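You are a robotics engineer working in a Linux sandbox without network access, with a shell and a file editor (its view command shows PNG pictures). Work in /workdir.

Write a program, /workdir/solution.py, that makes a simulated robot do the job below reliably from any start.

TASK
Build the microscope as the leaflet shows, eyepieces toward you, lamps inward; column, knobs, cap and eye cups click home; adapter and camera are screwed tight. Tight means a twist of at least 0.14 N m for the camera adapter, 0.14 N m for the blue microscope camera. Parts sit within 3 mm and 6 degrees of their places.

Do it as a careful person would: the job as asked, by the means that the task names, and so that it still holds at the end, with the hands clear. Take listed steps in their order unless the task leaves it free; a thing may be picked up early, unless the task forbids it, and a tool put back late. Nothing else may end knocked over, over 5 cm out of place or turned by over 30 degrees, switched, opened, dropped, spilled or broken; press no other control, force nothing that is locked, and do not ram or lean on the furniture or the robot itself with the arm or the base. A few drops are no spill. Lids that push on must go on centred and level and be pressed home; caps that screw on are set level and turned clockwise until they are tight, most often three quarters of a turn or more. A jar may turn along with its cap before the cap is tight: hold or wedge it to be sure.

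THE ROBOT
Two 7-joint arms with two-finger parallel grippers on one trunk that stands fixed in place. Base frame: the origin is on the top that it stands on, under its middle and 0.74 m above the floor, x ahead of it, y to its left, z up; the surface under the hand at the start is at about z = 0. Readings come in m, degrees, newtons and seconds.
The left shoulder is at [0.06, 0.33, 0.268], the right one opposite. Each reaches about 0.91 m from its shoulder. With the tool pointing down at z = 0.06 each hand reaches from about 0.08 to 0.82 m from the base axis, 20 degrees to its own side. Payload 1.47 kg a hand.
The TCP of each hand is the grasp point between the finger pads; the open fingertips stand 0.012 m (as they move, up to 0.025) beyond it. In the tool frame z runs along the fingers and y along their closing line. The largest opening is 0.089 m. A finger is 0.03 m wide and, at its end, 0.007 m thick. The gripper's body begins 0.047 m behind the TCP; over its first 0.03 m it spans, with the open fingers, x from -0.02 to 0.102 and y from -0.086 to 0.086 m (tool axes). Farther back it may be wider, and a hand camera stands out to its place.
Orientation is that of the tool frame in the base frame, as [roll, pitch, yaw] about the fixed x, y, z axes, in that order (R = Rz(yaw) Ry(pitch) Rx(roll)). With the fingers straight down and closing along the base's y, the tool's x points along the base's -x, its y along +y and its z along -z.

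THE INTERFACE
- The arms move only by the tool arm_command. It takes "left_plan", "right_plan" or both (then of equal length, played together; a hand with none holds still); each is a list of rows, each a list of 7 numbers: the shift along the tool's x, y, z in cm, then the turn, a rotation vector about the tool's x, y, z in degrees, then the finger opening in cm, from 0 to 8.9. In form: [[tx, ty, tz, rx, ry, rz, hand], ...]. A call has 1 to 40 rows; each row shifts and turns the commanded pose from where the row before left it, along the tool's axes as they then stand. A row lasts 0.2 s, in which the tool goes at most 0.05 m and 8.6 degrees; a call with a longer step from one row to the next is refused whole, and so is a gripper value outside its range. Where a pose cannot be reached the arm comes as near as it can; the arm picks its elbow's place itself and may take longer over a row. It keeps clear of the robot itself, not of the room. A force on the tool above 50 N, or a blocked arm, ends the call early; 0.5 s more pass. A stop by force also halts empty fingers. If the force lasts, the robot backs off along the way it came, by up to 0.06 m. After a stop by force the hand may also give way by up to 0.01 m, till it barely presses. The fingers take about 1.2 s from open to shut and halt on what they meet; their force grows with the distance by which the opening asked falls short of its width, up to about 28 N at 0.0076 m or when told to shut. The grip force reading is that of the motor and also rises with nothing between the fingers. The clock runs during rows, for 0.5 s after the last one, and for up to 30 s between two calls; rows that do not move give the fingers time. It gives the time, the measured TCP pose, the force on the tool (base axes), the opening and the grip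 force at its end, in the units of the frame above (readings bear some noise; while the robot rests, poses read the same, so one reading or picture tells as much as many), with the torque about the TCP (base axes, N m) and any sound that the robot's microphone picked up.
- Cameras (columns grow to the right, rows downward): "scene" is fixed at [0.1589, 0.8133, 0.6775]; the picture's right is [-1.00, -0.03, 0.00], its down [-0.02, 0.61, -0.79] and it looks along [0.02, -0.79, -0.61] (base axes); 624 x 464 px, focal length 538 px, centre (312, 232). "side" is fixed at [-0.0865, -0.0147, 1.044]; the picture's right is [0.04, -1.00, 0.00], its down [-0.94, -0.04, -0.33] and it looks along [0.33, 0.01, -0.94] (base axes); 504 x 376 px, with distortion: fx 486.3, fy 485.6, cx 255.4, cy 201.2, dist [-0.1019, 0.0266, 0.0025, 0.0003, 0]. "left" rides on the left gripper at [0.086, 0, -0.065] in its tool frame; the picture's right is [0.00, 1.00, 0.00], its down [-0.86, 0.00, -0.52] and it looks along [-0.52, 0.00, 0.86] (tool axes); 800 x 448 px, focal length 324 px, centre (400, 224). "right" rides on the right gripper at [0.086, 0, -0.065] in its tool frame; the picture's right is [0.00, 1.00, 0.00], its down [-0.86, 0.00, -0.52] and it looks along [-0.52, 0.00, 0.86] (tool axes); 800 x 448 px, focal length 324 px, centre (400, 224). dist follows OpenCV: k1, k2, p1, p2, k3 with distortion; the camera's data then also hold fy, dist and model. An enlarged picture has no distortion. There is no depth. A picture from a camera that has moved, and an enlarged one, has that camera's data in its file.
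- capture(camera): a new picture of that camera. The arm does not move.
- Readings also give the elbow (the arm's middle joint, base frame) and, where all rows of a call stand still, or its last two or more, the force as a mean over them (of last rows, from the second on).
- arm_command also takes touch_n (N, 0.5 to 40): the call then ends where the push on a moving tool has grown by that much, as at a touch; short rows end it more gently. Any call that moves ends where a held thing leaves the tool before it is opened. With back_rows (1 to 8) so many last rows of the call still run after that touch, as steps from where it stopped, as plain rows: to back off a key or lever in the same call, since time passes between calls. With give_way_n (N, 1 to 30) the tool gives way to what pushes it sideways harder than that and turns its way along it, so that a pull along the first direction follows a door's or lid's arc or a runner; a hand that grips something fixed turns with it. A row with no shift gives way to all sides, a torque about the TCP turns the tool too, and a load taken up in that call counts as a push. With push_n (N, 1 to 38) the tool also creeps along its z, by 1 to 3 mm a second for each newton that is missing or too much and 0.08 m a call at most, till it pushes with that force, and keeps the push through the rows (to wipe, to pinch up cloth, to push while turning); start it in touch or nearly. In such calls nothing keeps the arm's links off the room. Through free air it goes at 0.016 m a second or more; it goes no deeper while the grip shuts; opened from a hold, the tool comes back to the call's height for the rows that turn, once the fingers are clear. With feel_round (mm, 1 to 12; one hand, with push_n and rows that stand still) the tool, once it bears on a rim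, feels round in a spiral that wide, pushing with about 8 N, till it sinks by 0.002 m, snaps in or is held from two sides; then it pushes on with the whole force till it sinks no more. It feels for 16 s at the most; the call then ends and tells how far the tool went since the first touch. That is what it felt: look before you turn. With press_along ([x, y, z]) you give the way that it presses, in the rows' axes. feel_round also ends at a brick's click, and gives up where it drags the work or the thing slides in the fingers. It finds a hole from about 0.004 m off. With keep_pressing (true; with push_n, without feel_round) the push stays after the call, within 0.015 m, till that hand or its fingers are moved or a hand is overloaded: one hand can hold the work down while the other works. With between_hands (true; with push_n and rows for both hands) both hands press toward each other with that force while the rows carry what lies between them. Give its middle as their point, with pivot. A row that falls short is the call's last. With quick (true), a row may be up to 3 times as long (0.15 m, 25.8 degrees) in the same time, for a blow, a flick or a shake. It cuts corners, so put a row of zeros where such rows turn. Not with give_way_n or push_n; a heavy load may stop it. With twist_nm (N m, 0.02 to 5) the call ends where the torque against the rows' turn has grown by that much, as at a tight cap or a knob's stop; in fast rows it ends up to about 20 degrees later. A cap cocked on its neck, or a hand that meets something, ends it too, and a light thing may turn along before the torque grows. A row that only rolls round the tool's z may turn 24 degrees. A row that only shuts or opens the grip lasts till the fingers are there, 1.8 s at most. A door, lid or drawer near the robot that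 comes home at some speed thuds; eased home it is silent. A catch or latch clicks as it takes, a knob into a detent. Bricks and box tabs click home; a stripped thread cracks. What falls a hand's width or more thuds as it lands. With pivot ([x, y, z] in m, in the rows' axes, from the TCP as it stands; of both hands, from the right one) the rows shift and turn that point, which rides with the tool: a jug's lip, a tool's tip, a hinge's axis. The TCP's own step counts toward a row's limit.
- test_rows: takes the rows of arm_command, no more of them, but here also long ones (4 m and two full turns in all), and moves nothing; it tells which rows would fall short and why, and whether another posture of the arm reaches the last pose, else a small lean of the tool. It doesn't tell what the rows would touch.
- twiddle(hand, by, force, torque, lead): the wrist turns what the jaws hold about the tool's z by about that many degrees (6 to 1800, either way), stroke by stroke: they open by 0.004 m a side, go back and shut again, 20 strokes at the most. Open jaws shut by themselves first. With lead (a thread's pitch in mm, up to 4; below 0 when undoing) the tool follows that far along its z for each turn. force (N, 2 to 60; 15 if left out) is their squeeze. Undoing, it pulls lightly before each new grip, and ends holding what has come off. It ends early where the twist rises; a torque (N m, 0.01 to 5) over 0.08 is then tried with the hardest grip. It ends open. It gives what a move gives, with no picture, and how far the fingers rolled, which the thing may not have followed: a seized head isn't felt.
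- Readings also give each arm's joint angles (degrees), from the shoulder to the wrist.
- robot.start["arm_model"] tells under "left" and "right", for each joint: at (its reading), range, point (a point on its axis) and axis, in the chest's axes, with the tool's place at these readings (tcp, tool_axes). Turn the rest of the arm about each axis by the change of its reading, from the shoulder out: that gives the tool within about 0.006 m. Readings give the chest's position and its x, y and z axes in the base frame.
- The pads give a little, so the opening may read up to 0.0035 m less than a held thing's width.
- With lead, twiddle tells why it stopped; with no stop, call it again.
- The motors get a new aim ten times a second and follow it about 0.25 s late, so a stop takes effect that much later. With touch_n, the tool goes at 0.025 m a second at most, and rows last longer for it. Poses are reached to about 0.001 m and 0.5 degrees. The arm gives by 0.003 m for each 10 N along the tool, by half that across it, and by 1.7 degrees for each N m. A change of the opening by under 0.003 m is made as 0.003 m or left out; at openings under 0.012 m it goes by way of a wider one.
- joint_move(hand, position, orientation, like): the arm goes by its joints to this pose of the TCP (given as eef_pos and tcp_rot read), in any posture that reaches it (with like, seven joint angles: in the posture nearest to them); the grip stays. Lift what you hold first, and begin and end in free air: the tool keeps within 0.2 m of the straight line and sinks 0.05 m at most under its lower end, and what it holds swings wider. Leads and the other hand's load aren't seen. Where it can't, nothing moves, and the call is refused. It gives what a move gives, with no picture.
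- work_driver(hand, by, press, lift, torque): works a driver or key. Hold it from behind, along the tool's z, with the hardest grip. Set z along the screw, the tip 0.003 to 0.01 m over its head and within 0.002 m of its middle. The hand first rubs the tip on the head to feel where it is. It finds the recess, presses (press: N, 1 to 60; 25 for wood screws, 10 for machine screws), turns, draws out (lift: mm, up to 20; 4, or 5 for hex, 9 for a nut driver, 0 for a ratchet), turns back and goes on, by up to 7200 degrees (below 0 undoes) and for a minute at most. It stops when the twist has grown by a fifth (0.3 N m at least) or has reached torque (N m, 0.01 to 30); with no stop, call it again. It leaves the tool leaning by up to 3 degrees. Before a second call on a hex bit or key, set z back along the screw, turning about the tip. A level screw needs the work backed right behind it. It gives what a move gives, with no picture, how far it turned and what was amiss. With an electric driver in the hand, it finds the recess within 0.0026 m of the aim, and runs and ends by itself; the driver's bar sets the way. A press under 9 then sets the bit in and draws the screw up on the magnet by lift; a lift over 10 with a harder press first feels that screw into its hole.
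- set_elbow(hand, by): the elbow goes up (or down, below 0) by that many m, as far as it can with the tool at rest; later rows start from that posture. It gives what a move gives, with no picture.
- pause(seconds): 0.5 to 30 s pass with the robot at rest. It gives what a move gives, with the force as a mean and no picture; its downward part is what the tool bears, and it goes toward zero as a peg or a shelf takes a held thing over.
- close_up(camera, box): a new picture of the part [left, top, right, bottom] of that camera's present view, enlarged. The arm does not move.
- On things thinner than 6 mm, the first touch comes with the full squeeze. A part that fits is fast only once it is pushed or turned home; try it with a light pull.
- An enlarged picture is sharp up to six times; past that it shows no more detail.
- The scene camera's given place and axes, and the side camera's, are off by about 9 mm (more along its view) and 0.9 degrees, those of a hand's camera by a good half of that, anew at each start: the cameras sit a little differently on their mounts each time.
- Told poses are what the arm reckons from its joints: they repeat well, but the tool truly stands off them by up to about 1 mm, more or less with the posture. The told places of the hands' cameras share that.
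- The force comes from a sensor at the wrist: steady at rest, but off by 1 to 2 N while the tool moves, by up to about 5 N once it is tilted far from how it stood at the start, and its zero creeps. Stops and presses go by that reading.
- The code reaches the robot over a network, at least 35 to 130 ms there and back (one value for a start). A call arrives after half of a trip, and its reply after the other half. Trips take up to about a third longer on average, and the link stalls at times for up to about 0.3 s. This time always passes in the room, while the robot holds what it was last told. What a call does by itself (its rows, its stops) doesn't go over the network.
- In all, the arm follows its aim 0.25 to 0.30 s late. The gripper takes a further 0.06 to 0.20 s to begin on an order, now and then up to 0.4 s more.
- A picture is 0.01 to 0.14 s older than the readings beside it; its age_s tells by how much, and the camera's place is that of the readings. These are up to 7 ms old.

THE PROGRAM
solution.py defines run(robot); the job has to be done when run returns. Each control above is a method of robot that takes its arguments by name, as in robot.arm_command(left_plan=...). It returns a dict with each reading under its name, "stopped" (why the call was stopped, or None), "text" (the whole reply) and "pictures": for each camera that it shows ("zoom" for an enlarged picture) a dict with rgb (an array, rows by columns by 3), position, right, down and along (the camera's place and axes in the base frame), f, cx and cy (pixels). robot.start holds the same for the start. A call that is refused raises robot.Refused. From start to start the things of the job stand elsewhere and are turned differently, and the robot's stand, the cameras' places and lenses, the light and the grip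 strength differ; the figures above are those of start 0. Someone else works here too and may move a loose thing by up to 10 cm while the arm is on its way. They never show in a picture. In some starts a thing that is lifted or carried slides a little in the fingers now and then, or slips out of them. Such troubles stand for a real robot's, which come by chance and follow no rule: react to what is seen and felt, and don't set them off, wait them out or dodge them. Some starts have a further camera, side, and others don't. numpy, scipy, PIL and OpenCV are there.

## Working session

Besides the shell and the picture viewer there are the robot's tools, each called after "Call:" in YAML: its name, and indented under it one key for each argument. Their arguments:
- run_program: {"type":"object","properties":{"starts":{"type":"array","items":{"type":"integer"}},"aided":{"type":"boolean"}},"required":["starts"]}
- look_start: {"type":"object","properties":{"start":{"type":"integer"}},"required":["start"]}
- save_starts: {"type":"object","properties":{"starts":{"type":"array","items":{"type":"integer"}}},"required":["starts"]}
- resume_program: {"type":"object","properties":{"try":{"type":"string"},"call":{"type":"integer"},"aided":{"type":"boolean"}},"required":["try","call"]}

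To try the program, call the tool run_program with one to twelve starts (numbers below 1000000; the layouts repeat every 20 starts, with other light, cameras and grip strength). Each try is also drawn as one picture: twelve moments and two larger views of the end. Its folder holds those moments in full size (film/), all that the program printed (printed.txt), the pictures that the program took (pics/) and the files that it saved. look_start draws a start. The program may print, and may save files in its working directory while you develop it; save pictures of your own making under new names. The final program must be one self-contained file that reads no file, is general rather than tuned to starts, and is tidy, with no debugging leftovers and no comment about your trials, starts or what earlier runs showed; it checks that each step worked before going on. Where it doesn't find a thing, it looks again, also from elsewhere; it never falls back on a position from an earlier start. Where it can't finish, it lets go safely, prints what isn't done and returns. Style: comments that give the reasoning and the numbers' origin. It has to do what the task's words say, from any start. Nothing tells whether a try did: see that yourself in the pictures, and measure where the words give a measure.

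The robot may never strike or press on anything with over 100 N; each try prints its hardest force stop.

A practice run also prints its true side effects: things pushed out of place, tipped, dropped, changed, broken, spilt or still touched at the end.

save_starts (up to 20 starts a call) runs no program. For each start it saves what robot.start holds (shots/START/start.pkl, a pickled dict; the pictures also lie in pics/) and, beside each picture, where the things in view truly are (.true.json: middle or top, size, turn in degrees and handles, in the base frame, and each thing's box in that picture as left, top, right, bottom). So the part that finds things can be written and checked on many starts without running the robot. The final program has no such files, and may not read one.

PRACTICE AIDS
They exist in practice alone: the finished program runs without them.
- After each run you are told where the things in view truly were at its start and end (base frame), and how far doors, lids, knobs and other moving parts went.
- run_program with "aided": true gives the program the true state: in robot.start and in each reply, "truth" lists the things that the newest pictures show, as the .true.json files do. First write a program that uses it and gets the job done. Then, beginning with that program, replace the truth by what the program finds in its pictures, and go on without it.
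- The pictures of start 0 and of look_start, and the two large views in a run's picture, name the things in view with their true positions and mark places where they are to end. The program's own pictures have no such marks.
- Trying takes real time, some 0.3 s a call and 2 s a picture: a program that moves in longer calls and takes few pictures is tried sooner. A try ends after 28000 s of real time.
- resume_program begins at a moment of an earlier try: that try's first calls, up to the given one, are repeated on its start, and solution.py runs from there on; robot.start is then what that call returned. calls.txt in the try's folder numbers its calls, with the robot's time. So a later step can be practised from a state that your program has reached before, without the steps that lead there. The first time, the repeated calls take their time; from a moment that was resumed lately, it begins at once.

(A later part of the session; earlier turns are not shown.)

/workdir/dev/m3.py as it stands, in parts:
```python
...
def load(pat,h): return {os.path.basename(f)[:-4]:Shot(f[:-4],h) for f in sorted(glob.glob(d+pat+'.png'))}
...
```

View /workdir/pics/a.png

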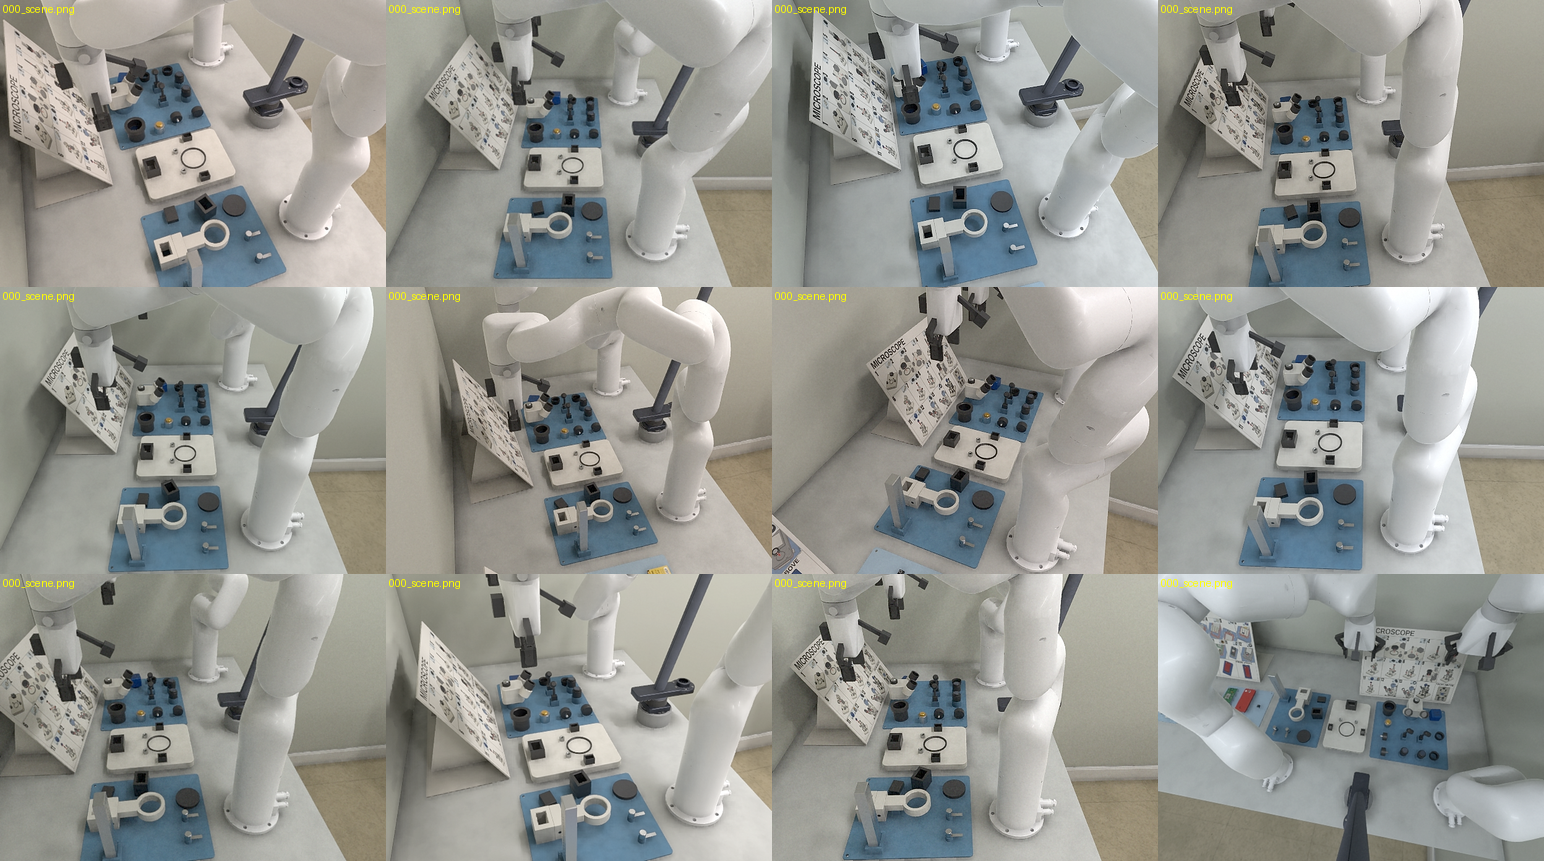

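```bash
mkdir -p /workdir/src; cd /workdir; cat > src/p1_frames.py <<'E'
import cv2
import numpy as np
from scipy.optimize import least_squares
from scipy.spatial.transform import Rotation

# ----------------------------------------------------------------------------------------
# Frames. Lengths are in mm and angles in degrees throughout; a pose is a 4 x 4 matrix.
# ----------------------------------------------------------------------------------------


def shift(x=0.0, y=0.0, z=0.0):
    pose = np.eye(4)
    pose[:3, 3] = x, y, z
    return pose


def turn(x=0.0, y=0.0, z=0.0):
    """The turn by this rotation vector."""
    pose = np.eye(4)
    pose[:3, :3] = cv2.Rodrigues(np.radians([x, y, z]))[0]
    return pose


def twist(six):
    """A shift followed by a turn, from their six numbers."""
    pose = turn(*six[3:])
    pose[:3, 3] = six[:3]
    return pose


def untwist(pose):
    return np.r_[pose[:3, 3], Rotation.from_matrix(pose[:3, :3]).as_rotvec(degrees=True)]


def inv(pose):
    return np.linalg.inv(pose)


def apply(pose, points):
    return np.asarray(points, float) @ pose[:3, :3].T + pose[:3, 3]


def norm(vectors):
    return np.linalg.norm(vectors, axis=-1)


def heading(pose):
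    return np.degrees(np.arctan2(pose[1, 0], pose[0, 0]))


def lean(pose):
    """How far the pose's z stands from the vertical."""
    return np.degrees(np.arccos(np.clip(pose[2, 2], -1, 1)))


def wrap(angle, period=360.0):
    return (angle + period / 2) % period - period / 2


def facing_down(yaw=0.0):
    """The tool with its fingers straight down and its camera on the side that yaw points to."""
    return turn(z=yaw) @ turn(x=180)


class Failure(Exception):
    """A step didn't work. The message says what was seen or felt."""

E
cat > src/p4_arm.py <<'E'

# ----------------------------------------------------------------------------------------
# The arms.
# ----------------------------------------------------------------------------------------

WIDE_OPEN = 88.9
GIVE_ALONG, GIVE_ACROSS = 0.3, 0.15   # mm for each newton on the tool, from the robot's data


class Kinematics:
    """One arm's chain, from the robot's own arm model. It serves to choose postures: left to
    itself the arm lets its elbow drift outward, and nothing keeps that off the walls."""

    def __init__(self, model, chest):
        self.zero = np.array(model["at"], float)
        self.range = np.array(model["range"], float)
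        self.points = apply(chest, 1000 * np.array(model["point"]))
        axes = np.array(model["axis"], float) @ chest[:3, :3].T
        self.axes = axes / norm(axes)[:, None]
        tool = shift(*(1000 * np.array(model["tcp"])))
        tool[:3, :3] = Rotation.from_matrix(np.array(model["tool_axes"]).T).as_matrix()
        self.tool = chest @ tool
        self.shoulder = self.points[0]
        self.side = np.sign(self.shoulder[1])

    def forward(self, joints):
        """The tool's pose, and a point and the direction of each joint's axis."""
        pose, points, axes = np.eye(4), [], []
        for point, axis, angle in zip(self.points, self.axes, joints - self.zero):
            points.append(apply(pose, point))
            axes.append(pose[:3, :3] @ axis)
            step = turn(*(axis * angle))
            step[:3, 3] = point - step[:3, :3] @ point
            pose = pose @ step
        return pose @ self.tool, np.array(points), np.array(axes)

    def solve(self, goal, seed):
        """Joint angles for this pose, with the upper arm's roll kept as in seed; or None."""
        joints, free = np.array(seed, float), [0, 1, 3, 4, 5, 6]
        for _ in range(40):
            pose, points, axes = self.forward(joints)
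            # A radian counts like 200 mm, about the hand's length.
            error = np.r_[goal[:3, 3] - pose[:3, 3], 200 * np.radians(untwist(goal @ inv(pose))[3:])]
            if norm(error) < 0.2:
                joints = np.where(self.range[:, 0] < -170, wrap(joints), joints)
                inside = (joints > self.range[:, 0] + 1) & (joints < self.range[:, 1] - 1)
                return joints if inside.all() else None
            rates = np.vstack([np.cross(axes, pose[:3, 3] - points).T, 200 * axes.T])[:, free]
            step = np.degrees(np.linalg.solve(rates.T @ rates + 25 * np.eye(6), rates.T @ error))
            joints[free] += step * min(1, 25 / np.abs(step).max())
        return None

    def strain(self, joints):
        """How ill a posture suits: joints near their ends, an elbow that stands outward of
        its shoulder, or one that nears the post between the arms."""
        room = np.minimum(joints - self.range[:, 0], self.range[:, 1] - joints)
        elbow = self.forward(joints)[1][3]
        outward = self.side * (elbow[1] - self.shoulder[1])
        near_post = 200 - norm(elbow[:2])
        return (np.sum(np.clip(1 - room / 25, 0, None) ** 2) * 4 + max(0, outward / 20) ** 2
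                + max(0, near_post / 20) ** 2 + (joints[2] / 60) ** 2)

    def posture(self, goals, flipped=False):
        """The best posture that reaches all of these poses one after the other:
        (its strain, the joint angles at each), or None."""
        reach = goals[0][:2, 3] - self.shoulder[:2]
        bearing = np.degrees(np.arctan2(reach[1], reach[0])) * self.axes[0, 2]
        best = None
        for roll in (0, -20, 20, -40, 40):
            joints = np.array([bearing - roll, -10, roll, 130, 0, 55, 0.0])
            if flipped:
                joints[3:6] = 150, 165 * (-np.sign(roll) or 1), -40
            pose, _, axes = self.forward(joints)
            joints[6] = wrap(heading(goals[0]) - heading(pose)) * np.sign(axes[6, 2])
            found = []
            for goal in goals:
                joints = self.solve(goal, joints)
                if joints is None or (joints[5] < 0) != flipped:
                    break
                found.append(joints)
            else:
                if np.abs(np.diff(found + found[-1:], axis=0)).max() < 90:
                    strain = max(self.strain(joints) for joints in found)
                    if best is None or strain < best[0]:
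                        best = strain, found
        return best


class Link:
    """The robot and its latest readings."""

    def __init__(self, robot):
        self.robot, self.readings = robot, dict(robot.start)

    def call(self, control, **arguments):
        try:
            reply = getattr(self.robot, control)(**arguments)
        except self.robot.Refused as refusal:
            raise Failure(f"{control} was refused: {refusal}") from None
        self.readings.update(reply)
        return reply


class Hand:
    def __init__(self, link, name):
        self.link, self.name = link, name
        chest = shift(*(1000 * np.array(link.readings["chest position"])))
        chest[:3, :3] = np.array(link.readings["chest axes"]).T
        self.chain = Kinematics(link.readings["arm_model"][name], chest)
        self.opening = WIDE_OPEN     # what the fingers were last told
        self.camera = np.eye(4)      # the camera's true pose in the frame of its told pose

    def reading(self, key):
        return np.array(self.link.readings[f"{self.name}_{key}"], float)

    @property
    def pose(self):
        pose = shift(*(1000 * self.reading("eef_pos")))
        pose[:3, :3] = Rotation.from_euler("xyz", self.reading("tcp_rot"), degrees=True).as_matrix()
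        return pose

    @property
    def width(self):
        return 1000 * float(self.reading("gripper_width"))

    @property
    def force(self):
        return self.reading("contact_force")

    def send(self, steps, **options):
        """Plays steps (six numbers each, in the tool's axes) and returns the last reply."""
        rows = [[*map(float, np.r_[step[:3] / 10, step[3:]]), self.opening / 10] for step in np.array(steps, float)]
        for first in range(0, len(rows), 40):
            reply = self.link.call("arm_command", **{f"{self.name}_plan": rows[first:first + 40]}, **options)
            if reply["stopped"]:
                break
        return reply

    def rest(self, rows=3, **options):
        return self.send(np.zeros((rows, 6)), **options)

    def move(self, *goals, stride=30.0, **options):
        """Goes along straight lines through these poses. The steps count from the measured
        pose, so the arm's steady lag behind its aim drops out."""
        steps, pose = [], self.pose
        for goal in goals:
            way = untwist(inv(pose) @ goal)
            count = int(max(norm(way[:3]) / stride, norm(way[3:5]) / 6, norm(way[3:]) / 8)) + 1
            along = [pose @ twist(way * i / count) for i in range(count + 1)]
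            steps += [untwist(inv(a) @ b) for a, b in zip(along, along[1:])]
            pose = goal
        return self.send(steps + [np.zeros(6)] * 2, **options)

    def reach(self, *goals, within=0.3, stride=30.0):
        """A move through free air that has to arrive."""
        for _ in range(3):
            reply = self.move(*goals, stride=stride)
            miss = untwist(inv(goals[-1]) @ self.pose)
            if reply["stopped"] or norm(miss[:3]) > 8 or norm(miss[3:]) > 4:
                raise Failure(f"the {self.name} hand fell {norm(miss[:3]):.0f} mm short ({reply['stopped']})")
            if norm(miss[:3]) < within and norm(miss[3:]) < 0.3 + within:
                break
            goals = goals[-1:]

    def swing(self, goal, joints):
        angles = Rotation.from_matrix(goal[:3, :3]).as_euler("xyz", degrees=True)
        reply = self.link.call("joint_move", hand=self.name, position=(goal[:3, 3] / 1000).tolist(),
                               orientation=angles.tolist(), like=joints.tolist())
        if reply["stopped"]:
            raise Failure(f"the {self.name} arm was stopped on its way ({reply['stopped']})")

    def grip(self, opening):
        self.opening = float(np.clip(opening, 0, WIDE_OPEN))
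        return self.rest(1)

E
cat > dev/k3.py <<'E'
import pickle,time
exec(open('/workdir/src/p1_frames.py').read()); exec(open('/workdir/src/p4_arm.py').read())
np.set_printoptions(suppress=True,linewidth=200)
class R: start=pickle.load(open('/workdir/shots/0/start.pkl','rb'))
L=Link(R); H={h:Hand(L,h) for h in('left','right')}
def T(n,p,yaw,up,tilt=0):
    for h in H:
        for fl in (0,1):
            g=shift(*p)@turn(y=-tilt)@facing_down(yaw); t=time.time()
            b=H[h].chain.posture([g,g@shift(z=-up)],bool(fl))
            if b: print(f'{n:9s}',yaw,h,'flip' if fl else '    ',round(b[0],2),b[1][0].round(0),b[1][1].round(0),H[h].chain.forward(b[1][0])[1][3].round(0),round(time.time()-t,2))
T('plate',(199,269,29),0,100);T('ring',(260,90,49),0,80);T('clip',(215,335,42),0,100);T('clip',(215,390,42),0,100);T('boss',(298,124,62),35,60);T('boss',(298,56,62),-35,60)
T('col',(370,402,180),0,120);T('colp',(373,90,180),0,120);T('spacer',(270,240,55),0,200);T('cap',(400,240,28),0,200)
T('knobA',(190,-60,38),90,100);T('knobB',(256,-78,38),-90,100);T('knobAp',(343,135,130),90,100);T('knobBp',(343,45,130),-90,100)
T('lamp',(272,-224,85),90,80);T('lampL',(254,148,105),90,80);T('lampR',(254,32,105),-90,80)
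T('obj',(385,-60,67),0,130);T('objp',(260,90,150),0,100);T('head',(408,-178,70),0,150);T('headp',(277,90,187),0,60);T('adap',(315,-82,35),0,200);T('cam',(400,-280,45),0,250)
T('eye',(198,-214,55),0,100);T('cup',(198,-294,28),0,100);T('eyep',(195,60,235),0,60,35);T('eyep',(195,120,235),0,60,35);T('eyep',(195,60,235),180,60,35)
E
python3 dev/k3.py
```

```text
plate     0 left flip 57.81 [  69.   -7.  -40.  163.  169.  -22. -140.] [  85.  -38.  -40.  161.  151.  -54. -110.] [ 94. 337. 564.] 0.02
plate     0 right      0.15 [ 61.  44.  20.  90. -18.  49.  88.] [ 62.  35.  20.  87. -13.  60.  85.] [ 160. -113.  445.] 0.03
ring      0 left      0.58 [ 13. -10.  40. 161.  14.  28.  40.] [ 11. -28.  40. 156.  24.  49.  32.] [ 41. 300. 564.] 0.02
ring      0 left flip 3.76 [  17.   20.   40.  131.  158.  -36. -107.] [  14.    8.   40.  127.  173.  -47. -122.] [180. 257. 531.] 0.02
ring      0 right      0.0 [ 65.  16.   0. 129.  -0.  34.  65.] [ 65.   7.   0. 126.  -0.  47.  65.] [ 117. -211.  535.] 0.02
ring      0 right flip 0.5 [ 40.  46.  40.  92. 145. -55. -88.] [ 39.  39.  40.  88. 153. -63. -94.] [ 223. -151.  442.] 0.02
clip      0 left flip 2.42 [ -49.  -10.   40.  163. -165.  -26.  157.] [ -64.  -40.   40.  159. -151.  -57.  131.] [ 77. 298. 564.] 0.02
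clip      0 right      0.46 [ 55.  63.  40.  63. -38.  67.  93.] [ 57.  56.  40.  57. -33.  77.  90.] [192. -82. 367.] 0.03
clip      0 left flip 2.91 [ -66.   -7.   40.  160. -169.  -26.  144.] [ -80.  -35.   40.  157. -153.  -54.  118.] [ 92. 318. 564.] 0.01
boss      35 left      0.24 [ 22. -11.  20. 160.   7.  30.  71.] [ 22. -22.  20. 157.  11.  45.  68.] [ 47. 316. 565.] 0.02
boss      35 left flip 3.39 [  7.  18.  40. 130. 161. -38. -84.] [  5.  10.  40. 127. 171. -46. -95.] [183. 280. 534.] 0.02
boss      35 right      0.0 [ 62.  22.   0. 118.  -0.  40.  27.] [ 62.  15.   0. 116.  -0.  49.  27.] [ 133. -191.  521.] 0.02
boss      35 right flip 0.44 [  42.   55.   40.   75.  144.  -63. -129.] [  42.   50.   40.   71.  148.  -70. -132.] [ 233. -130.  405.] 0.02
boss      -35 left      0.02 [ 49.  -2.   0. 151.   0.  31.  14.] [ 49. -11.   0. 148.   0.  43.  14.] [ 89. 297. 562.] 0.02
boss      -35 left flip 1.68 [  18.   26.   40.  119.  155.  -43. -141.] [  16.   19.   40.  116.  164.  -50. -150.] [208. 247. 512.] 0.02
boss      -35 right      0.0 [ 58.  13.   0. 132.  -0.  36.  93.] [ 58.   5.   0. 129.  -0.  45.  93.] [ 121. -232.  543.] 0.02
boss      -35 right flip 0.52 [ 33.  43.  40.  95. 148. -54. -60.] [ 32.  37.  40.  92. 154. -60. -65.] [ 234. -179.  457.] 0.02
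col       0 left      0.0 [-13. -27.   0. 151.   0.  56. -13.] [-13. -32.   0. 134.   0.  78. -13.] [-23. 311. 553.] 0.02
colp      0 left      0.11 [ 17. -12.  20. 137.   5.  54.  34.] [ 14. -18.  20. 122.   6.  75.  32.] [ 44. 316. 565.] 0.02
colp      0 left flip 3.35 [   6.   21.   40.  104.  165.  -61. -128.] [   7.   16.   40.   89.  169.  -79. -133.] [196. 281. 528.] 0.02
colp      0 right      0.0 [ 53.  13.   0. 109.  -0.  58.  53.] [53.  9.  0. 94. -0. 77. 53.] [ 129. -237.  542.] 0.02
spacer    0 left      2.74 [  9. -30.  20. 176.  18.  34.  12.] [ -5. -56.  20. 152.  17.  82.   4.] [-45. 329. 547.] 0.03
spacer    0 right      0.11 [ 54.  40.  20.  92. -16.  51.  80.] [ 55.  28.  20.  76. -10.  77.  75.] [ 180. -138.  462.] 0.02
cap       0 left      0.11 [ -6.   3.  20. 153.  -3.  24.  17.] [ -7. -24.  20. 139.   9.  64.   7.] [127. 319. 558.] 0.02
cap       0 right      0.0 [59. 52.  0. 73. -0. 55. 59.] [59. 43.  0. 56. -0. 82. 59.] [ 195. -104.  408.] 0.03
knobA     90 left      0.86 [ 72.  10.   0. 141.   0.  29. 162.] [ 72.  -4.   0. 137.   0.  47. 162.] [ 92. 233. 548.] 0.02
knobA     90 left flip 1.02 [ 43.  38.  40. 108. 147. -46.  11.] [ 42.  27.  40. 103. 159. -57.   0.] [190. 160. 475.] 0.02
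knobA     90 right      1.89 [ 28. -10.  40. 163.  15.  25. -36.] [ 25. -34.  40. 157.  26.  53. -47.] [  36. -305.  564.] 0.02
knobB     -90 left      0.0 [ 64.  16.   0. 132.   0.  32. -26.] [ 64.   4.   0. 129.   0.  48. -26.] [117. 212. 536.] 0.02
knobB     -90 left flip 3.47 [ 51.  40.  20.  95. 163. -48. 169.] [ 51.  32.  20.  90. 168. -60. 164.] [188. 141. 459.] 0.02
knobB     -90 right      0.53 [ 14.  -5.  40. 160.   8.  25. 136.] [ 13. -28.  40. 154.  23.  51. 124.] [  64. -294.  564.] 0.02
knobB     -90 right flip 3.73 [  84.   22.  -40.  130. -155.  -35.  -64.] [  89.    9.  -40.  125. -173.  -49.  -46.] [ 108. -185.  524.] 0.02
knobAp    90 left      0.11 [ 15. -17.  20. 151.   8.  45. 118.] [ 12. -26.  20. 140.  10.  65. 116.] [ 19. 322. 563.] 0.02
knobAp    90 right      0.0 [ 59.  20.   0. 108.  -0.  52. -31.] [ 59.  14.   0.  99.  -0.  67. -31.] [ 138. -202.  525.] 0.02
knobBp    -90 left      0.11 [ 25.  -5.  20. 140.   2.  45. -47.] [ 24. -14.  20. 130.   5.  63. -49.] [ 74. 303. 564.] 0.02
knobBp    -90 left flip 2.23 [  75.   26.  -40.  106. -160.  -55.  116.] [  76.   19.  -40.   97. -167.  -69.  123.] [134. 179. 513.] 0.02
knobBp    -90 right      0.0 [ 53.   7.   0. 125.  -0.  47. 143.] [ 53.   0.   0. 117.  -0.  63. 143.] [ 114. -259.  552.] 0.02
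knobBp    -90 right flip 1.13 [ 28.  40.  40.  87. 153. -64. -16.] [ 30.  35.  40.  76. 158. -77. -21.] [ 237. -197.  467.] 0.02
lamp      90 left      0.63 [ 69.  33.   0.  96.   0.  51. 159.] [ 69.  27.   0.  92.   0.  62. 159.] [132. 141. 487.] 0.02
lamp      90 right      2.01 [ -5. -41.  40. 172.  35.  48. -88.] [-16. -59.  40. 163.  35.  73. -95.] [ -98. -282.  516.] 0.02
lampL     90 left      1.0 [  8. -37.  40. 165.  31.  49. 110.] [ -2. -52.  40. 156.  32.  71. 104.] [-87. 316. 526.] 0.02
lampL     90 right      0.0 [ 68.  18.   0. 116.  -0.  46. -22.] [ 68.  11.   0. 111.  -0.  58. -22.] [ 112. -202.  532.] 0.02
lampL     90 right flip 3.65 [ 58.  48.  20.  69. 164. -65. 168.] [ 59.  45.  20.  61. 166. -76. 166.] [ 179. -108.  427.] 0.02
lampR     -90 left      0.44 [ 18. -13.  40. 150.  13.  41. -43.] [ 14. -25.  40. 143.  19.  58. -49.] [ 25. 306. 563.] 0.02
lampR     -90 left flip 3.27 [  90.   20.  -40.  119. -163.  -47.  130.] [  92.   12.  -40.  113. -171.  -58.  138.] [ 94. 193. 530.] 0.02
lampR     -90 right      0.02 [ 62.   0.   0. 139.  -0.  41. 152.] [ 62.  -8.   0. 133.  -0.  55. 152.] [  85. -284.  561.] 0.02
lampR     -90 right flip 1.55 [ 33.  30.  40. 105. 156. -53.  -7.] [ 32.  24.  40.  99. 163. -63. -13.] [ 195. -203.  501.] 0.02
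obj       0 left      0.0 [ 50.  20.   0. 119.   0.  40.  50.] [ 50.   9.   0. 111.   0.  60.  50.] [157. 214. 525.] 0.02
obj       0 left flip 0.95 [  71.   53.  -40.   76. -145.  -63. -153.] [  69.   46.  -40.   65. -152.  -79. -147.] [175.  96. 412.] 0.02
obj       0 right      0.0 [ 40.   7.   0. 138.  -0.  34.  40.] [ 40.  -7.   0. 130.  -0.  57.  40.] [ 128. -273.  552.] 0.02
obj       0 right flip 1.41 [  12.   36.   40.  104.  150.  -50. -114.] [  11.   26.   40.   95.  162.  -66. -125.] [ 255. -255.  480.] 0.02
objp      0 left      0.44 [ 10. -32.  40. 154.  25.  55.  30.] [ -1. -44.  40. 141.  27.  77.  24.] [-66. 317. 538.] 0.02
objp      0 right      0.0 [ 65.   5.   0. 125.  -0.  50.  65.] [ 65.  -2.   0. 115.  -0.  66.  65.] [  93. -261.  556.] 0.02
objp      0 right flip 1.48 [ 40.  38.  40.  86. 154. -65. -96.] [  41.   34.   40.   74.  159.  -79. -100.] [ 201. -170.  476.] 0.02
head      0 left      0.0 [56. 38.  0. 90.  0. 52. 56.] [56. 29.  0. 78.  0. 72. 56.] [185. 147. 466.] 0.02
head      0 right      0.11 [  4.  -0.  20. 147.   0.  33.  24.] [  2. -18.  20. 135.   7.  62.  18.] [ 107. -309.  561.] 0.02
head      0 right flip 2.86 [  -7.   28.   40.  115.  155.  -46. -132.] [  -9.   15.   40.  103.  169.  -65. -146.] [ 238. -317.  507.] 0.02
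headp     0 left      0.44 [  4. -34.  40. 148.  24.  62.  27.] [ -2. -40.  40. 140.  26.  75.  24.] [-74. 307. 533.] 0.02
headp     0 right      0.0 [ 63.   3.   0. 120.  -0.  57.  63.] [ 63.  -0.   0. 114.  -0.  66.  63.] [  91. -269.  558.] 0.02
headp     0 right flip 1.46 [ 39.  37.  40.  80. 156. -71. -99.] [  40.   36.   40.   72.  158.  -80. -101.] [ 202. -173.  477.] 0.02
adap      0 left      0.0 [ 58.  21.   0. 125.   0.  34.  58.] [ 58.   3.   0. 113.   0.  65.  58.] [141. 199. 523.] 0.02
adap      0 left flip 1.32 [ 35.  51.  40.  86. 143. -56. -95.] [  37.   39.   40.   69.  156.  -80. -105.] [249. 157. 420.] 0.02
adap      0 right      0.39 [ 24.   2.  20. 153.  -2.  25.  46.] [ 22. -24.  20. 138.   9.  65.  36.] [ 109. -289.  559.] 0.02
adap      0 right flip 4.07 [  75.   29.  -40.  122. -150.  -39. -165.] [  80.    9.  -40.  107. -174.  -66. -142.] [ 139. -168.  505.] 0.02
cam       0 right      0.11 [-11.  -2.  20. 155.   1.  27.   7.] [-16. -28.  20. 131.  10.  76.  -1.] [ 103. -320.  563.] 0.02
eye       0 left      0.11 [ 58.  32.  20. 106. -15.  45.  86.] [ 58.  22.  20. 101.  -9.  58.  82.] [149. 154. 491.] 0.02
eye       0 right flip 34.14 [  84.   -8.  -40.  157.  170.  -29. -126.] [  97.  -32.  -40.  153.  156.  -55. -104.] [  94. -333.  564.] 0.01
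cup       0 left      0.44 [ 50.  55.  40.  81. -38.  58.  98.] [ 51.  45.  40.  78. -30.  67.  93.] [205. 108. 404.] 0.02
cup       0 right flip 5.78 [ -33.   -9.   40.  165. -165.  -22.  173.] [ -49.  -42.   40.  163. -149.  -56.  144.] [  74. -299.  564.] 0.02
eyep      0 left      27.43 [142. -54. -40. 151. -61.  98. 125.] [163. -61. -40. 143. -59. 117. 134.] [251. 434. 472.] 0.02
eyep      0 left flip 0.04 [ 96.  -6.   0. 134. 140. -63. -62.] [101.  -9.   0. 128. 144. -73. -64.] [ 58. 309. 565.] 0.02
eyep      0 right      1.02 [132. -17. -40. 133. -49.  71. 115.] [140. -20. -40. 127. -47.  82. 116.] [ 116. -342.  560.] 0.02
eyep      0 right flip 0.14 [ 94.  16.   0. 106. 141. -66. -68.] [ 98.  14.   0. 100. 144. -75. -70.] [  51. -201.  536.] 0.02
eyep      0 left      59.42 [ 41. -73.  40. 166.   9.  63.  59.] [ 38. -79.  40. 158.  11.  75.  55.] [-164.  483.  391.] 0.04
eyep      0 left flip 3.37 [147. -26. -40. 148. 130. -76. -45.] [158. -30. -40. 142. 133. -89. -42.] [155. 352. 549.] 0.02
eyep      0 right      0.0 [ 88.  -1.   0. 123. -40.  64. 108.] [ 94.  -4.   0. 117. -37.  73. 107.] [  61. -285.  562.] 0.02
eyep      0 right flip 4.07 [ 65.  32.  40.  91. 125. -80. -60.] [ 69.  30.  40.  84. 128. -87. -63.] [ 110. -145.  496.] 0.02
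eyep      180 left      27.41 [142. -54. -40. 151. -61.  98. -55.] [163. -61. -40. 143. -59. 117. -46.] [251. 434. 472.] 0.02
eyep      180 left flip 0.04 [ 96.  -6.   0. 134. 140. -63. 118.] [101.  -9.   0. 128. 144. -73. 116.] [ 58. 309. 565.] 0.02
eyep      180 right      1.01 [132. -17. -40. 133. -49.  71. -65.] [140. -20. -40. 127. -47.  82. -64.] [ 116. -342.  560.] 0.02
eyep      180 right flip 0.14 [ 94.  16.   0. 106. 141. -66. 112.] [ 98.  14.   0. 100. 144. -75. 110.] [  51. -201.  536.] 0.02
```

```bash
cd /workdir; cat > dev/k4.py <<'E'
exec(open('/workdir/dev/k3.py').read().split("T('plate'")[0])
def A(n,h,g,fl=False):
    c=H[h].chain; print('--',n,h,fl)
    reach=g[:2,3]-c.shoulder[:2]; b=np.degrees(np.arctan2(reach[1],reach[0]))*c.axes[0,2]
    for roll in range(-90,91,15):
        q=np.array([b-roll,-10,roll,130,0,55,0.])
        if fl: q[3:6]=150,165*(-np.sign(roll) or 1),-40
        p,_,ax=c.forward(q); q[6]=wrap(heading(g)-heading(p))*np.sign(ax[6,2])
        q=c.solve(g,q)
        if q is not None: P=c.forward(q)[1]; print(q.round(0),'elbow',P[3].round(0),'wrist',P[5].round(0))
A('eyep120','left',shift(180,120,255)@turn(y=-35)@facing_down(0))
A('eyep60','left',shift(180,60,255)@turn(y=-35)@facing_down(0))
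A('eye','right',shift(198,-214,55)@facing_down(0))
A('eye','right',shift(198,-214,55)@turn(y=15)@facing_down(180))
A('cup','right',shift(198,-294,28)@turn(y=15)@facing_down(180))
A('cup','right',shift(198,-294,28)@turn(y=25)@facing_down(180))
A('eye','right',shift(198,-214,55)@facing_down(0),True)
A('clip','left',shift(215,335,42)@turn(y=15)@facing_down(0))
A('clip','left',shift(215,335,42)@turn(y=20)@facing_down(0))
A('plate','left',shift(199,269,29)@facing_down(0),True)
E
python3 dev/k4.py
```

```text
-- eyep120 left False
[145. -68. -30. 156. -55. 112. 127.] elbow [283. 457. 419.] wrist [ 76. 180. 484.]
[116. -58. -15. 159. -45.  93. 113.] elbow [171. 524. 465.] wrist [ 63. 190. 474.]
[ 94. -57.   0. 161. -35.  81. 101.] elbow [ 75. 545. 474.] wrist [ 51. 195. 466.]
[ 74. -59.  15. 162. -23.  73.  88.] elbow [-16. 543. 461.] wrist [ 37. 196. 456.]
[ 54. -67.  30. 163.  -6.  68.  72.] elbow [-108.  519.  425.] wrist [ 19. 192. 444.]
[ 33. -83.  45. 162.  19.  71.  48.] elbow [-200.  454.  341.] wrist [ -3. 177. 428.]
-- eyep60 left False
[167. -70. -45. 147. -65. 122. 136.] elbow [323. 355. 404.] wrist [ 83. 113. 488.]
[133. -48. -30. 150. -53.  92. 121.] elbow [205. 449. 499.] wrist [ 71. 125. 480.]
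[111. -42. -15. 151. -45.  81. 112.] elbow [129. 472. 520.] wrist [ 62. 130. 474.]
[ 92. -40.   0. 153. -37.  73. 104.] elbow [ 65. 480. 525.] wrist [ 54. 134. 468.]
[ 73. -42.  15. 154. -27.  67.  95.] elbow [  1. 479. 519.] wrist [ 44. 136. 461.]
[ 55. -48.  30. 155. -14.  62.  84.] elbow [-69. 469. 498.] wrist [ 32. 136. 452.]
[ 37. -60.  45. 155.   6.  61.  66.] elbow [-151.  440.  447.] wrist [ 13. 129. 439.]
-- eye right False
[ 86. -89. -75. 179. -75.  89.  86.] elbow [  91. -626.  287.] wrist [ 192. -290.  302.]
[ -6. -89.  75. 179.  75.  89.  -5.] elbow [-226. -249.  287.] wrist [ 122. -207.  302.]
-- eye right False
[  88.  -66.  -75.  170.  -56.   73. -107.] elbow [ 103. -594.  399.] wrist [ 241. -287.  299.]
[  77.  -46.  -60.  173.  -38.   56. -121.] elbow [  61. -528.  491.] wrist [ 224. -279.  304.]
[  66.  -37.  -45.  174.  -23.   50. -132.] elbow [  34. -481.  524.] wrist [ 213. -271.  307.]
[  55.  -33.  -30.  175.  -11.   48. -141.] elbow [  12. -444.  539.] wrist [ 205. -262.  309.]
[  44.  -30.  -15.  175.    0.   47. -149.] elbow [  -6. -413.  546.] wrist [ 199. -254.  310.]
[  32.  -30.    0.  175.   11.   48. -156.] elbow [ -24. -383.  549.] wrist [ 195. -245.  311.]
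[  20.  -30.   15.  174.   20.   50. -163.] elbow [ -42. -353.  547.] wrist [ 192. -236.  312.]
[   8.  -32.   30.  174.   30.   53. -170.] elbow [ -62. -321.  540.] wrist [ 190. -227.  313.]
[-17. -48.  60. 171.  52.  67. 173.] elbow [-117. -227.  485.] wrist [ 189. -205.  313.]
[-32. -77.  75. 168.  68.  94. 160.] elbow [-153. -138.  348.] wrist [ 193. -188.  312.]
-- cup right False
[133. 109. -90. 173.  81. 120. 135.] elbow [-89. -91. 172.] wrist [ 210. -241.  280.]
[  60.  -59.  -75.  176.  -60.   69. -130.] elbow [ -18. -567.  430.] wrist [ 215. -353.  279.]
[  50.  -44.  -60.  179.  -45.   55. -140.] elbow [ -21. -500.  499.] wrist [ 205. -343.  282.]
[  41.  -36.  -45.  180.  -32.   49. -149.] elbow [ -25. -452.  526.] wrist [ 199. -333.  283.]
[-19. -36.  45. 179.  38.  51. 166.] elbow [ -64. -247.  526.] wrist [ 191. -275.  285.]
[-30. -44.  60. 178.  50.  59. 158.] elbow [ -78. -198.  496.] wrist [ 194. -265.  285.]
[-40. -62.  75. 176.  64.  75. 147.] elbow [ -99. -129.  419.] wrist [ 200. -253.  283.]
[-113.  101.   90.  174.  -78.  108. -117.] elbow [  -6. -615.  214.] wrist [ 229. -362.  275.]
-- cup right False
[119. 104. -90. 164.  74. 120. 128.] elbow [-34. -56. 198.] wrist [ 260. -234.  272.]
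[  69.  -41.  -75.  170.  -42.   61. -140.] elbow [  41. -517.  499.] wrist [ 250. -343.  276.]
[  58.  -28.  -60.  172.  -27.   53. -151.] elbow [  38. -452.  539.] wrist [ 242. -330.  280.]
[  47.  -22.  -45.  172.  -16.   51. -159.] elbow [  35. -412.  553.] wrist [ 238. -321.  282.]
[  35.  -19.  -30.  173.   -8.   49. -165.] elbow [  31. -382.  560.] wrist [ 236. -313.  283.]
[  22.  -18.  -15.  173.   -1.   49. -170.] elbow [  28. -358.  563.] wrist [ 234. -307.  283.]
[-28. -22.  45. 172.  25.  53. 170.] elbow [  11. -261.  554.] wrist [ 234. -281.  283.]
[-40. -28.  60. 171.  35.  57. 163.] elbow [   1. -220.  539.] wrist [ 236. -272.  283.]
[-52. -42.  75. 169.  48.  67. 152.] elbow [ -15. -153.  495.] wrist [ 241. -259.  280.]
[-104.   86.   90.  166.  -67.   98. -117.] elbow [  41. -626.  290.] wrist [ 271. -361.  267.]
-- eye right True
[139. -61. -75. 167. 111. -64. -55.] elbow [ 280. -456.  424.] wrist [ 154. -152.  302.]
[ 111.  -14.  -60.  159.  155.  -31. -107.] elbow [ 119. -359.  558.] wrist [ 221. -141.  302.]
[  90.   -8.  -45.  157.  168.  -29. -123.] elbow [  97. -336.  563.] wrist [ 240. -151.  302.]
[  73.   -7.  -30.  157.  173.  -29. -131.] elbow [  88. -327.  564.] wrist [ 248. -157.  302.]
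[   7.   -7.   30.  157. -173.  -29. -149.] elbow [  68. -303.  564.] wrist [ 263. -175.  302.]
[ -10.   -9.   45.  157. -168.  -29. -156.] elbow [  60. -292.  563.] wrist [ 268. -184.  302.]
[ -30.  -14.   60.  159. -155.  -31. -173.] elbow [  42. -267.  558.] wrist [ 273. -204.  302.]
[ -58.  -60.   75.  167. -111.  -64.  135.] elbow [-26. -92. 425.] wrist [ 252. -268.  302.]
-- clip left False
[ 54. -67. -75. 173. -61.  79.  43.] elbow [-55. 572. 397.] wrist [225. 387. 295.]
[ 43. -46. -60. 175. -46.  62.  31.] elbow [-52. 494. 489.] wrist [216. 374. 297.]
[ 31. -38. -45. 176. -34.  54.  22.] elbow [-49. 440. 523.] wrist [211. 363. 299.]
[ 20. -33. -30. 177. -22.  50.  14.] elbow [-47. 397. 538.] wrist [208. 353. 299.]
[  9. -31. -15. 178. -11.  48.   6.] elbow [-45. 361. 545.] wrist [206. 343. 300.]
[ -1. -31.   0. 178.  -1.  48.  -1.] elbow [-44. 327. 547.] wrist [205. 334. 300.]
[-12. -31.  15. 178.  10.  48.  -8.] elbow [-43. 293. 545.] wrist [206. 324. 300.]
[-23. -33.  30. 177.  21.  50. -16.] elbow [-43. 257. 538.] wrist [208. 314. 299.]
[-34. -38.  45. 177.  33.  54. -24.] elbow [-43. 215. 522.] wrist [212. 304. 298.]
[-45. -46.  60. 175.  45.  61. -33.] elbow [-44. 160. 489.] wrist [217. 293. 297.]
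[-56. -66.  75. 173.  61.  79. -46.] elbow [-43.  83. 398.] wrist [227. 281. 294.]
-- clip left False
[ 58. -57. -75. 169. -54.  75.  40.] elbow [-22. 558. 441.] wrist [245. 384. 294.]
[ 47. -38. -60. 172. -39.  60.  27.] elbow [-18. 478. 514.] wrist [236. 370. 297.]
[ 35. -31. -45. 173. -27.  55.  19.] elbow [-15. 427. 539.] wrist [232. 359. 299.]
[ 23. -27. -30. 173. -17.  52.  11.] elbow [-13. 389. 551.] wrist [229. 350. 299.]
[ 11. -25. -15. 174.  -9.  51.   5.] elbow [-12. 357. 556.] wrist [228. 342. 300.]
[ -1. -24.   0. 174.  -1.  50.  -1.] elbow [-11. 328. 557.] wrist [228. 334. 300.]
[-14. -25.  15. 174.   8.  50.  -7.] elbow [-10. 299. 556.] wrist [228. 326. 300.]
[-26. -27.  30. 173.  16.  52. -13.] elbow [-10. 267. 550.] wrist [230. 318. 299.]
[-38. -31.  45. 173.  26.  54. -20.] elbow [-10. 229. 539.] wrist [232. 309. 298.]
[-49. -38.  60. 172.  38.  60. -29.] elbow [-11. 178. 514.] wrist [237. 298. 297.]
[-60. -56.  75. 169.  53.  74. -42.] elbow [-13.  99. 442.] wrist [247. 284. 293.]
-- plate left True
[  97.  -14.  -60.  165.  150.  -25. -114.] elbow [111. 370. 559.] wrist [230. 200. 276.]
[  75.   -7.  -45.  163.  166.  -22. -137.] elbow [ 96. 341. 563.] wrist [254. 217. 276.]
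[  57.   -6.  -30.  163.  172.  -22. -146.] elbow [ 91. 331. 564.] wrist [262. 226. 276.]
[ -10.   -6.   30.  163. -172.  -22. -167.] elbow [ 80. 307. 564.] wrist [273. 252. 276.]
[ -50.  -14.   60.  165. -150.  -25.  162.] elbow [ 65. 266. 559.] wrist [271. 293. 276.]
```

```bash
cd /workdir; python3 - <<'E'
s=open('src/p4_arm.py').read()
s=s.replace("""        outward = self.side * (elbow[1] - self.shoulder[1])
""","""        outward = self.shoulder[1] - elbow[1] if self.side < 0 else 0
""")
open('src/p4_arm.py','w').write(s)
E
cat > dev/x0.py <<'E'
import pickle, json
np.set_printoptions(suppress=True,linewidth=220,precision=2)
_a=np.arctan2(.5174,.8557)
MOUNT=np.eye(4); MOUNT[:3,:3]=np.array([[0,1,0],[-np.cos(_a),0,-np.sin(_a)],[-np.sin(_a),0,np.cos(_a)]]).T; MOUNT[:3,3]=(86.2,0,-65)
CAL={'left':np.array([-0.592, -1.092, 8.14, 0.417, -0.067, 0.08]),'right':np.array([4.872, -4.027, 5.565, 0.172, -0.309, -0.26])}
def tip(w): return 10.4+np.sqrt(55**2-(35.465-(88.9-w)/2)**2)-42.04
_call=Link.call; N=[0]
def call(self,c,**a):
    r=_call(self,c,**a); N[0]+=1
    ex=[x for x in r['text'].split('\n') if x and not x.startswith(('clock','left_','right_','chest'))]
    if c not in('capture','close_up') and (ex or r['stopped']): print('      #',N[0],c,r['stopped'],ex, [k for k in r if not k.startswith(('left_','right_','chest','clock','text','stopped','pictures'))])
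    return r
Link.call=call
def log(h,tag,ref=None):
    l=h.link.readings
    print(N[0],tag,'t',l['clock'],'p',h.pose[:3,3] if ref is None else 'd'+str(np.r_[h.pose[:3,3]-ref[:3,3],untwist(h.pose@inv(ref))[3:]]),'F',h.force,'M',l[h.name+'_moment'],'w',round(h.width,1),l[h.name+'_finger_force'],'q',h.reading('joint angles').round(0))
def snap(h,name,P=None,size=None):
    if P is None: pic=h.link.call('capture',camera=h.name)['pictures'][h.name]
    else:
        q=apply(inv(h.pose@MOUNT@twist(CAL[h.name])),P); u=q[:2]/q[2]*324.3+(400,224); hh=min(224,max(size/q[2]*324.3,75)/2); hw=hh*800/448
        u=np.clip(u,[hw,hh],[800-hw,448-hh]); pic=h.link.call('close_up',camera=h.name,box=[int(round(v)) for v in(u[0]-hw,u[1]-hh,u[0]+hw,u[1]+hh)])['pictures']['zoom']
    cv2.imwrite(name+'.png',pic['rgb'][...,::-1])
    d={k:(v.tolist() if hasattr(v,'tolist') else v) for k,v in pic.items() if k!='rgb'}; d.update(hand=h.name,pose=h.pose.tolist(),width=h.width); json.dump(d,open(name+'.json','w'))
def up(T,z): return shift(z=z)@T
def travel(h,goal,z,flip=False,then=()):
    p=h.pose
    if p[2,3]<z-1: h.reach(up(p,z-p[2,3]),within=3)
    top=up(goal,max(0,z-goal[2,3])); b=h.chain.posture([top,goal,*then],flip); h.swing(top,b[1][0]); log(h,'swung',top); h.reach(goal)
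def pick(h,n,P,yaw,tips,w,z,lift,flip=False,size=70,hov=60,pre=14,C=None):
    G=P@shift(z=tips+tip(w))@facing_down(yaw)
    h.grip(w+pre); travel(h,up(G,hov),z,flip,[G]); C=apply(P,(0,0,tips)) if C is None else C
    snap(h,n+'_a',C,size); h.reach(up(G,12)); f0=h.force
    h.move(G,stride=4,touch_n=6); h.reach(G); log(h,n+' at',G); snap(h,n+'_b',C,size)
    h.grip(0); log(h,n+' shut',G); h.rest(); log(h,n+' shut',G)
    h.move(up(G,lift),stride=5,touch_n=20); log(h,n+' lifted',up(G,lift))
    return inv(G)@P
def insert(h,n,S,depth,axis=np.array([0,0,1.]),over=3,push=0,touch=8):
    """S: tool pose when seated"""
    o=lambda d: shift(*(axis*d))@S
    h.reach(o(depth+2)); h.rest(); log(h,n+' mouth',S)
    r=h.move(o(depth-4),stride=1,touch_n=5); log(h,n+' entered',S)
    if r['stopped'] and (h.pose[:3,3]-S[:3,3])@axis>max(depth-2.5,1):
        h.rest(3,push_n=8,feel_round=3,press_along=(S[:3,:3].T@-axis).tolist()); log(h,n+' felt',S)
    d=(h.pose[:3,3]-S[:3,3])@axis
    if d>10:
        r=h.move(shift(*(axis*(6-d)))@h.pose,stride=4,touch_n=10); log(h,n+' slid',S)
    d=(h.pose[:3,3]-S[:3,3])@axis
    r=h.move(shift(*(axis*(-over-d)))@h.pose,stride=1,touch_n=touch); log(h,n+' down',S)
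    if push:
        for f in push:
            h.rest(8,push_n=f,press_along=(S[:3,:3].T@-axis).tolist()); log(h,n+' pushed %d'%f,S)
        h.rest(5,push_n=1,press_along=(S[:3,:3].T@-axis).tolist()); log(h,n+' eased',S)
def release(h,n,S,C,size=90,back=50,op=10):
    h.grip(h.width+op); log(h,n+' open',S); h.reach(h.pose@shift(z=-back),within=1); snap(h,n+'_e',C,size)
E
cat > dev/x1.py <<'E'
def run(robot):
    L=Link(robot); h=Hand(L,'left'); r=Hand(L,'right')
    snap(h,'s0'); O=shift(.1,-.5,.4)
    d=json.load(open('s0.json')); print(untwist(inv(h.pose@MOUNT)@np.vstack([np.c_[np.array([d['right'],d['down'],d['along']]).T,1000*np.array(d['position'])],[0,0,0,1]])))
    h.reach(h.pose); t=np.array(d['position'])*1000; bias=h.pose[:3,3]-(t-h.pose[:3,:3]@MOUNT[:3,3]); print('bias',bias)
    M=O@shift(260,90,24)
    def job(n,P,yaw,tips,w,lift,Q,depth,z,flip=False,push=0,size=70,over=3,z0=None,pre=14,mouth=None):
        X=pick(h,n,O@P,yaw,tips,w,z0 or z,lift,flip,size,pre=pre); S=Q@inv(X); C=apply(Q,(0,0,depth))
        travel(h,up(S,depth+25),z,flip,[S]); snap(h,n+'_c'); snap(h,n+'_d',C+(0,0,18),size+30)
        insert(h,n,S,depth,push=push,over=over); release(h,n,S,apply(Q,(0,0,tips)),size+20)
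    g=shift(260,240,260)@facing_down(0); travel(h,g,300,True)
    job('plate',shift(199,269,4),0,5,58,20,M,4,130,True)
    job('clip1',shift(215,335,6),0,14,13,20,M@shift(38,-34,2)@turn(z=-35),8,130,True,size=50)
    job('clip2',shift(215,390,6),0,14,13,20,M@shift(38,34,2)@turn(z=35),8,130,True,size=50)
    travel(h,shift(260,240,300)@facing_down(0),300,False)
    job('column',shift(370,402,4),0,150,30,50,M@shift(113,0,-18),44,300,push=(15,25,35),over=10)
E
cat src/p1_frames.py src/p4_arm.py dev/x0.py dev/x1.py > solution.py
```

```text
(no output)
```

Call:
run_program:
  starts: [0]

```text
start 0: the program crashed; ended at 32 s after 24 calls; force stops 0; side effects: ms stage is still touched; picture: runs/007_start0/film.png
truly, at the start (base frame, m): stage plate middle [0.199, 0.269, 0.009], turned -99.0 degrees; stage clip middle [0.203, 0.335, 0.019], turned -90.0 degrees; stage clip middle [0.203, 0.39, 0.019], turned -90.0 degrees; spot lamp middle [0.272, -0.158, 0.045], turned -90.0 degrees; spot lamp middle [0.272, -0.224, 0.045], turned -90.0 degrees; height spacer middle [0.272, 0.239, 0.025], turned -91.0 degrees; focus arm middle [0.34, 0.314, 0.026], turned -90.0 degrees; objective lens middle [0.381, -0.056, 0.03], turned -87.0 degrees; microscope head middle [0.379, -0.178, 0.056], turned -90.0 degrees; eyepiece middle [0.198, -0.148, 0.03], turned -90.0 degrees; eyepiece middle [0.198, -0.214, 0.03], turned -90.0 degrees; microscope column middle [0.37, 0.402, 0.093], turned -90.0 degrees; focus knob middle [0.19, -0.075, 0.021], turned 0.0 degrees; focus knob middle [0.256, -0.065, 0.021], turned 0.0 degrees; column cap middle [0.348, 0.223, 0.011], turned -83.0 degrees; rubber eye cup middle [0.209, -0.273, 0.013], turned -88.0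 degrees
truly, at the end (base frame, m): stage plate middle [0.2, 0.269, 0.11], turned -100.0 degrees; stage clip middle [0.203, 0.335, 0.019], turned -90.0 degrees; stage clip middle [0.203, 0.39, 0.019], turned -90.0 degrees; spot lamp middle [0.272, -0.158, 0.045], turned -90.0 degrees; spot lamp middle [0.272, -0.224, 0.045], turned -90.0 degrees; height spacer middle [0.272, 0.239, 0.025], turned -91.0 degrees; focus arm middle [0.34, 0.314, 0.026], turned -90.0 degrees; objective lens middle [0.381, -0.056, 0.03], turned -87.0 degrees; microscope head middle [0.379, -0.178, 0.056], turned -90.0 degrees; eyepiece middle [0.198, -0.148, 0.03], turned -90.0 degrees; eyepiece middle [0.198, -0.214, 0.03], turned -90.0 degrees; microscope column middle [0.37, 0.402, 0.093], turned -90.0 degrees; focus knob middle [0.19, -0.075, 0.021], turned 0.0 degrees; focus knob middle [0.256, -0.065, 0.021], turned 0.0 degrees; column cap middle [0.348, 0.223, 0.011], turned -83.0 degrees; rubber eye cup middle [0.209, -0.273, 0.013], turned -88.0 degrees
 0.4 ] F [-0.1  0.1  0. ] M [-0.02, -0.01, 0.01] w 72.1 0.0 q [  98.  -15.  -60.  166.  148.  -25. -110.]
      # 20 arm_command None ["left joints allow a turn about the tool's z of: [90.0, -40.0]"] ["left joints allow a turn about the tool's z of"]
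20 plate shut t 26.8 p d[ 0.   -0.1   0.31  0.   -0.3   0.4 ] F [-0.1  0.2  0.3] M [-0.03, 0.0, 0.0] w 57.0 27.1 q [  98.  -15.  -60.  166.  148.  -25. -111.]
      # 21 arm_command None ["left joints allow a turn about the tool's z of: [90.0, -40.0]"] ["left joints allow a turn about the tool's z of"]
21 plate shut t 28.1 p d[ 0.   -0.1   0.31  0.   -0.3   0.4 ] F [-0.1  0.   0.2] M [-0.01, 0.0, 0.01] w 57.0 27.2 q [  98.  -15.  -60.  166.  148.  -25. -111.]
      # 22 arm_command None ["left joints allow a turn about the tool's z of: [110.0, -120.0]"] ["left joints allow a turn about the tool's z of"]
22 plate lifted t 29.9 p d[ 0.2   0.1   0.01 -0.1   0.2   0.  ] F [-0.1  0.1 -0.4] M [-0.02, -0.02, 0.01] w 57.0 27.0 q [  93.  -22.  -54.  166.  146.  -32. -110.]
      # 23 arm_command None ["left joints allow a turn about the tool's z of: [110.0, -120.0]"] ["left joints allow a turn about the tool's z of"]
Traceback (most recent call last):
  File "solution.py", line 308, in run
    job('plate',shift(199,269,4),0,5,58,20,M,4,130,True)
    ~~~^^^^^^^^^^^^^^^^^^^^^^^^^^^^^^^^^^^^^^^^^^^^^^^^^
  File "solution.py", line 305, in job
    travel(h,up(S,depth+25),z,flip,[S]); snap(h,n+'_c'); snap(h,n+'_d',C+(0,0,18),size+30)
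    ~~~~~~^^^^^^^^^^^^^^^^^^^^^^^^^^^^^
  File "solution.py", line 270, in travel
    top=up(goal,max(0,z-goal[2,3])); b=h.chain.posture([top,goal,*then],flip); h.swing(top,b[1][0]); log(h,'swung',top); h.reach(goal)
                                                                               ~~~~~~~^^^^^^^^^^^^^
  File "solution.py", line 234, in swing
    reply = self.link.call("joint_move", hand=self.name, position=(goal[:3, 3] / 1000).tolist(),
  File "solution.py", line 251, in call
    r=_call(self,c,**a); N[0]+=1
  File "solution.py", line 166, in call
    raise Failure(f"{control} was refused: {refusal}") from None
<run_path>.Failure: joint_move was refused: it found no way there; nothing moved
```

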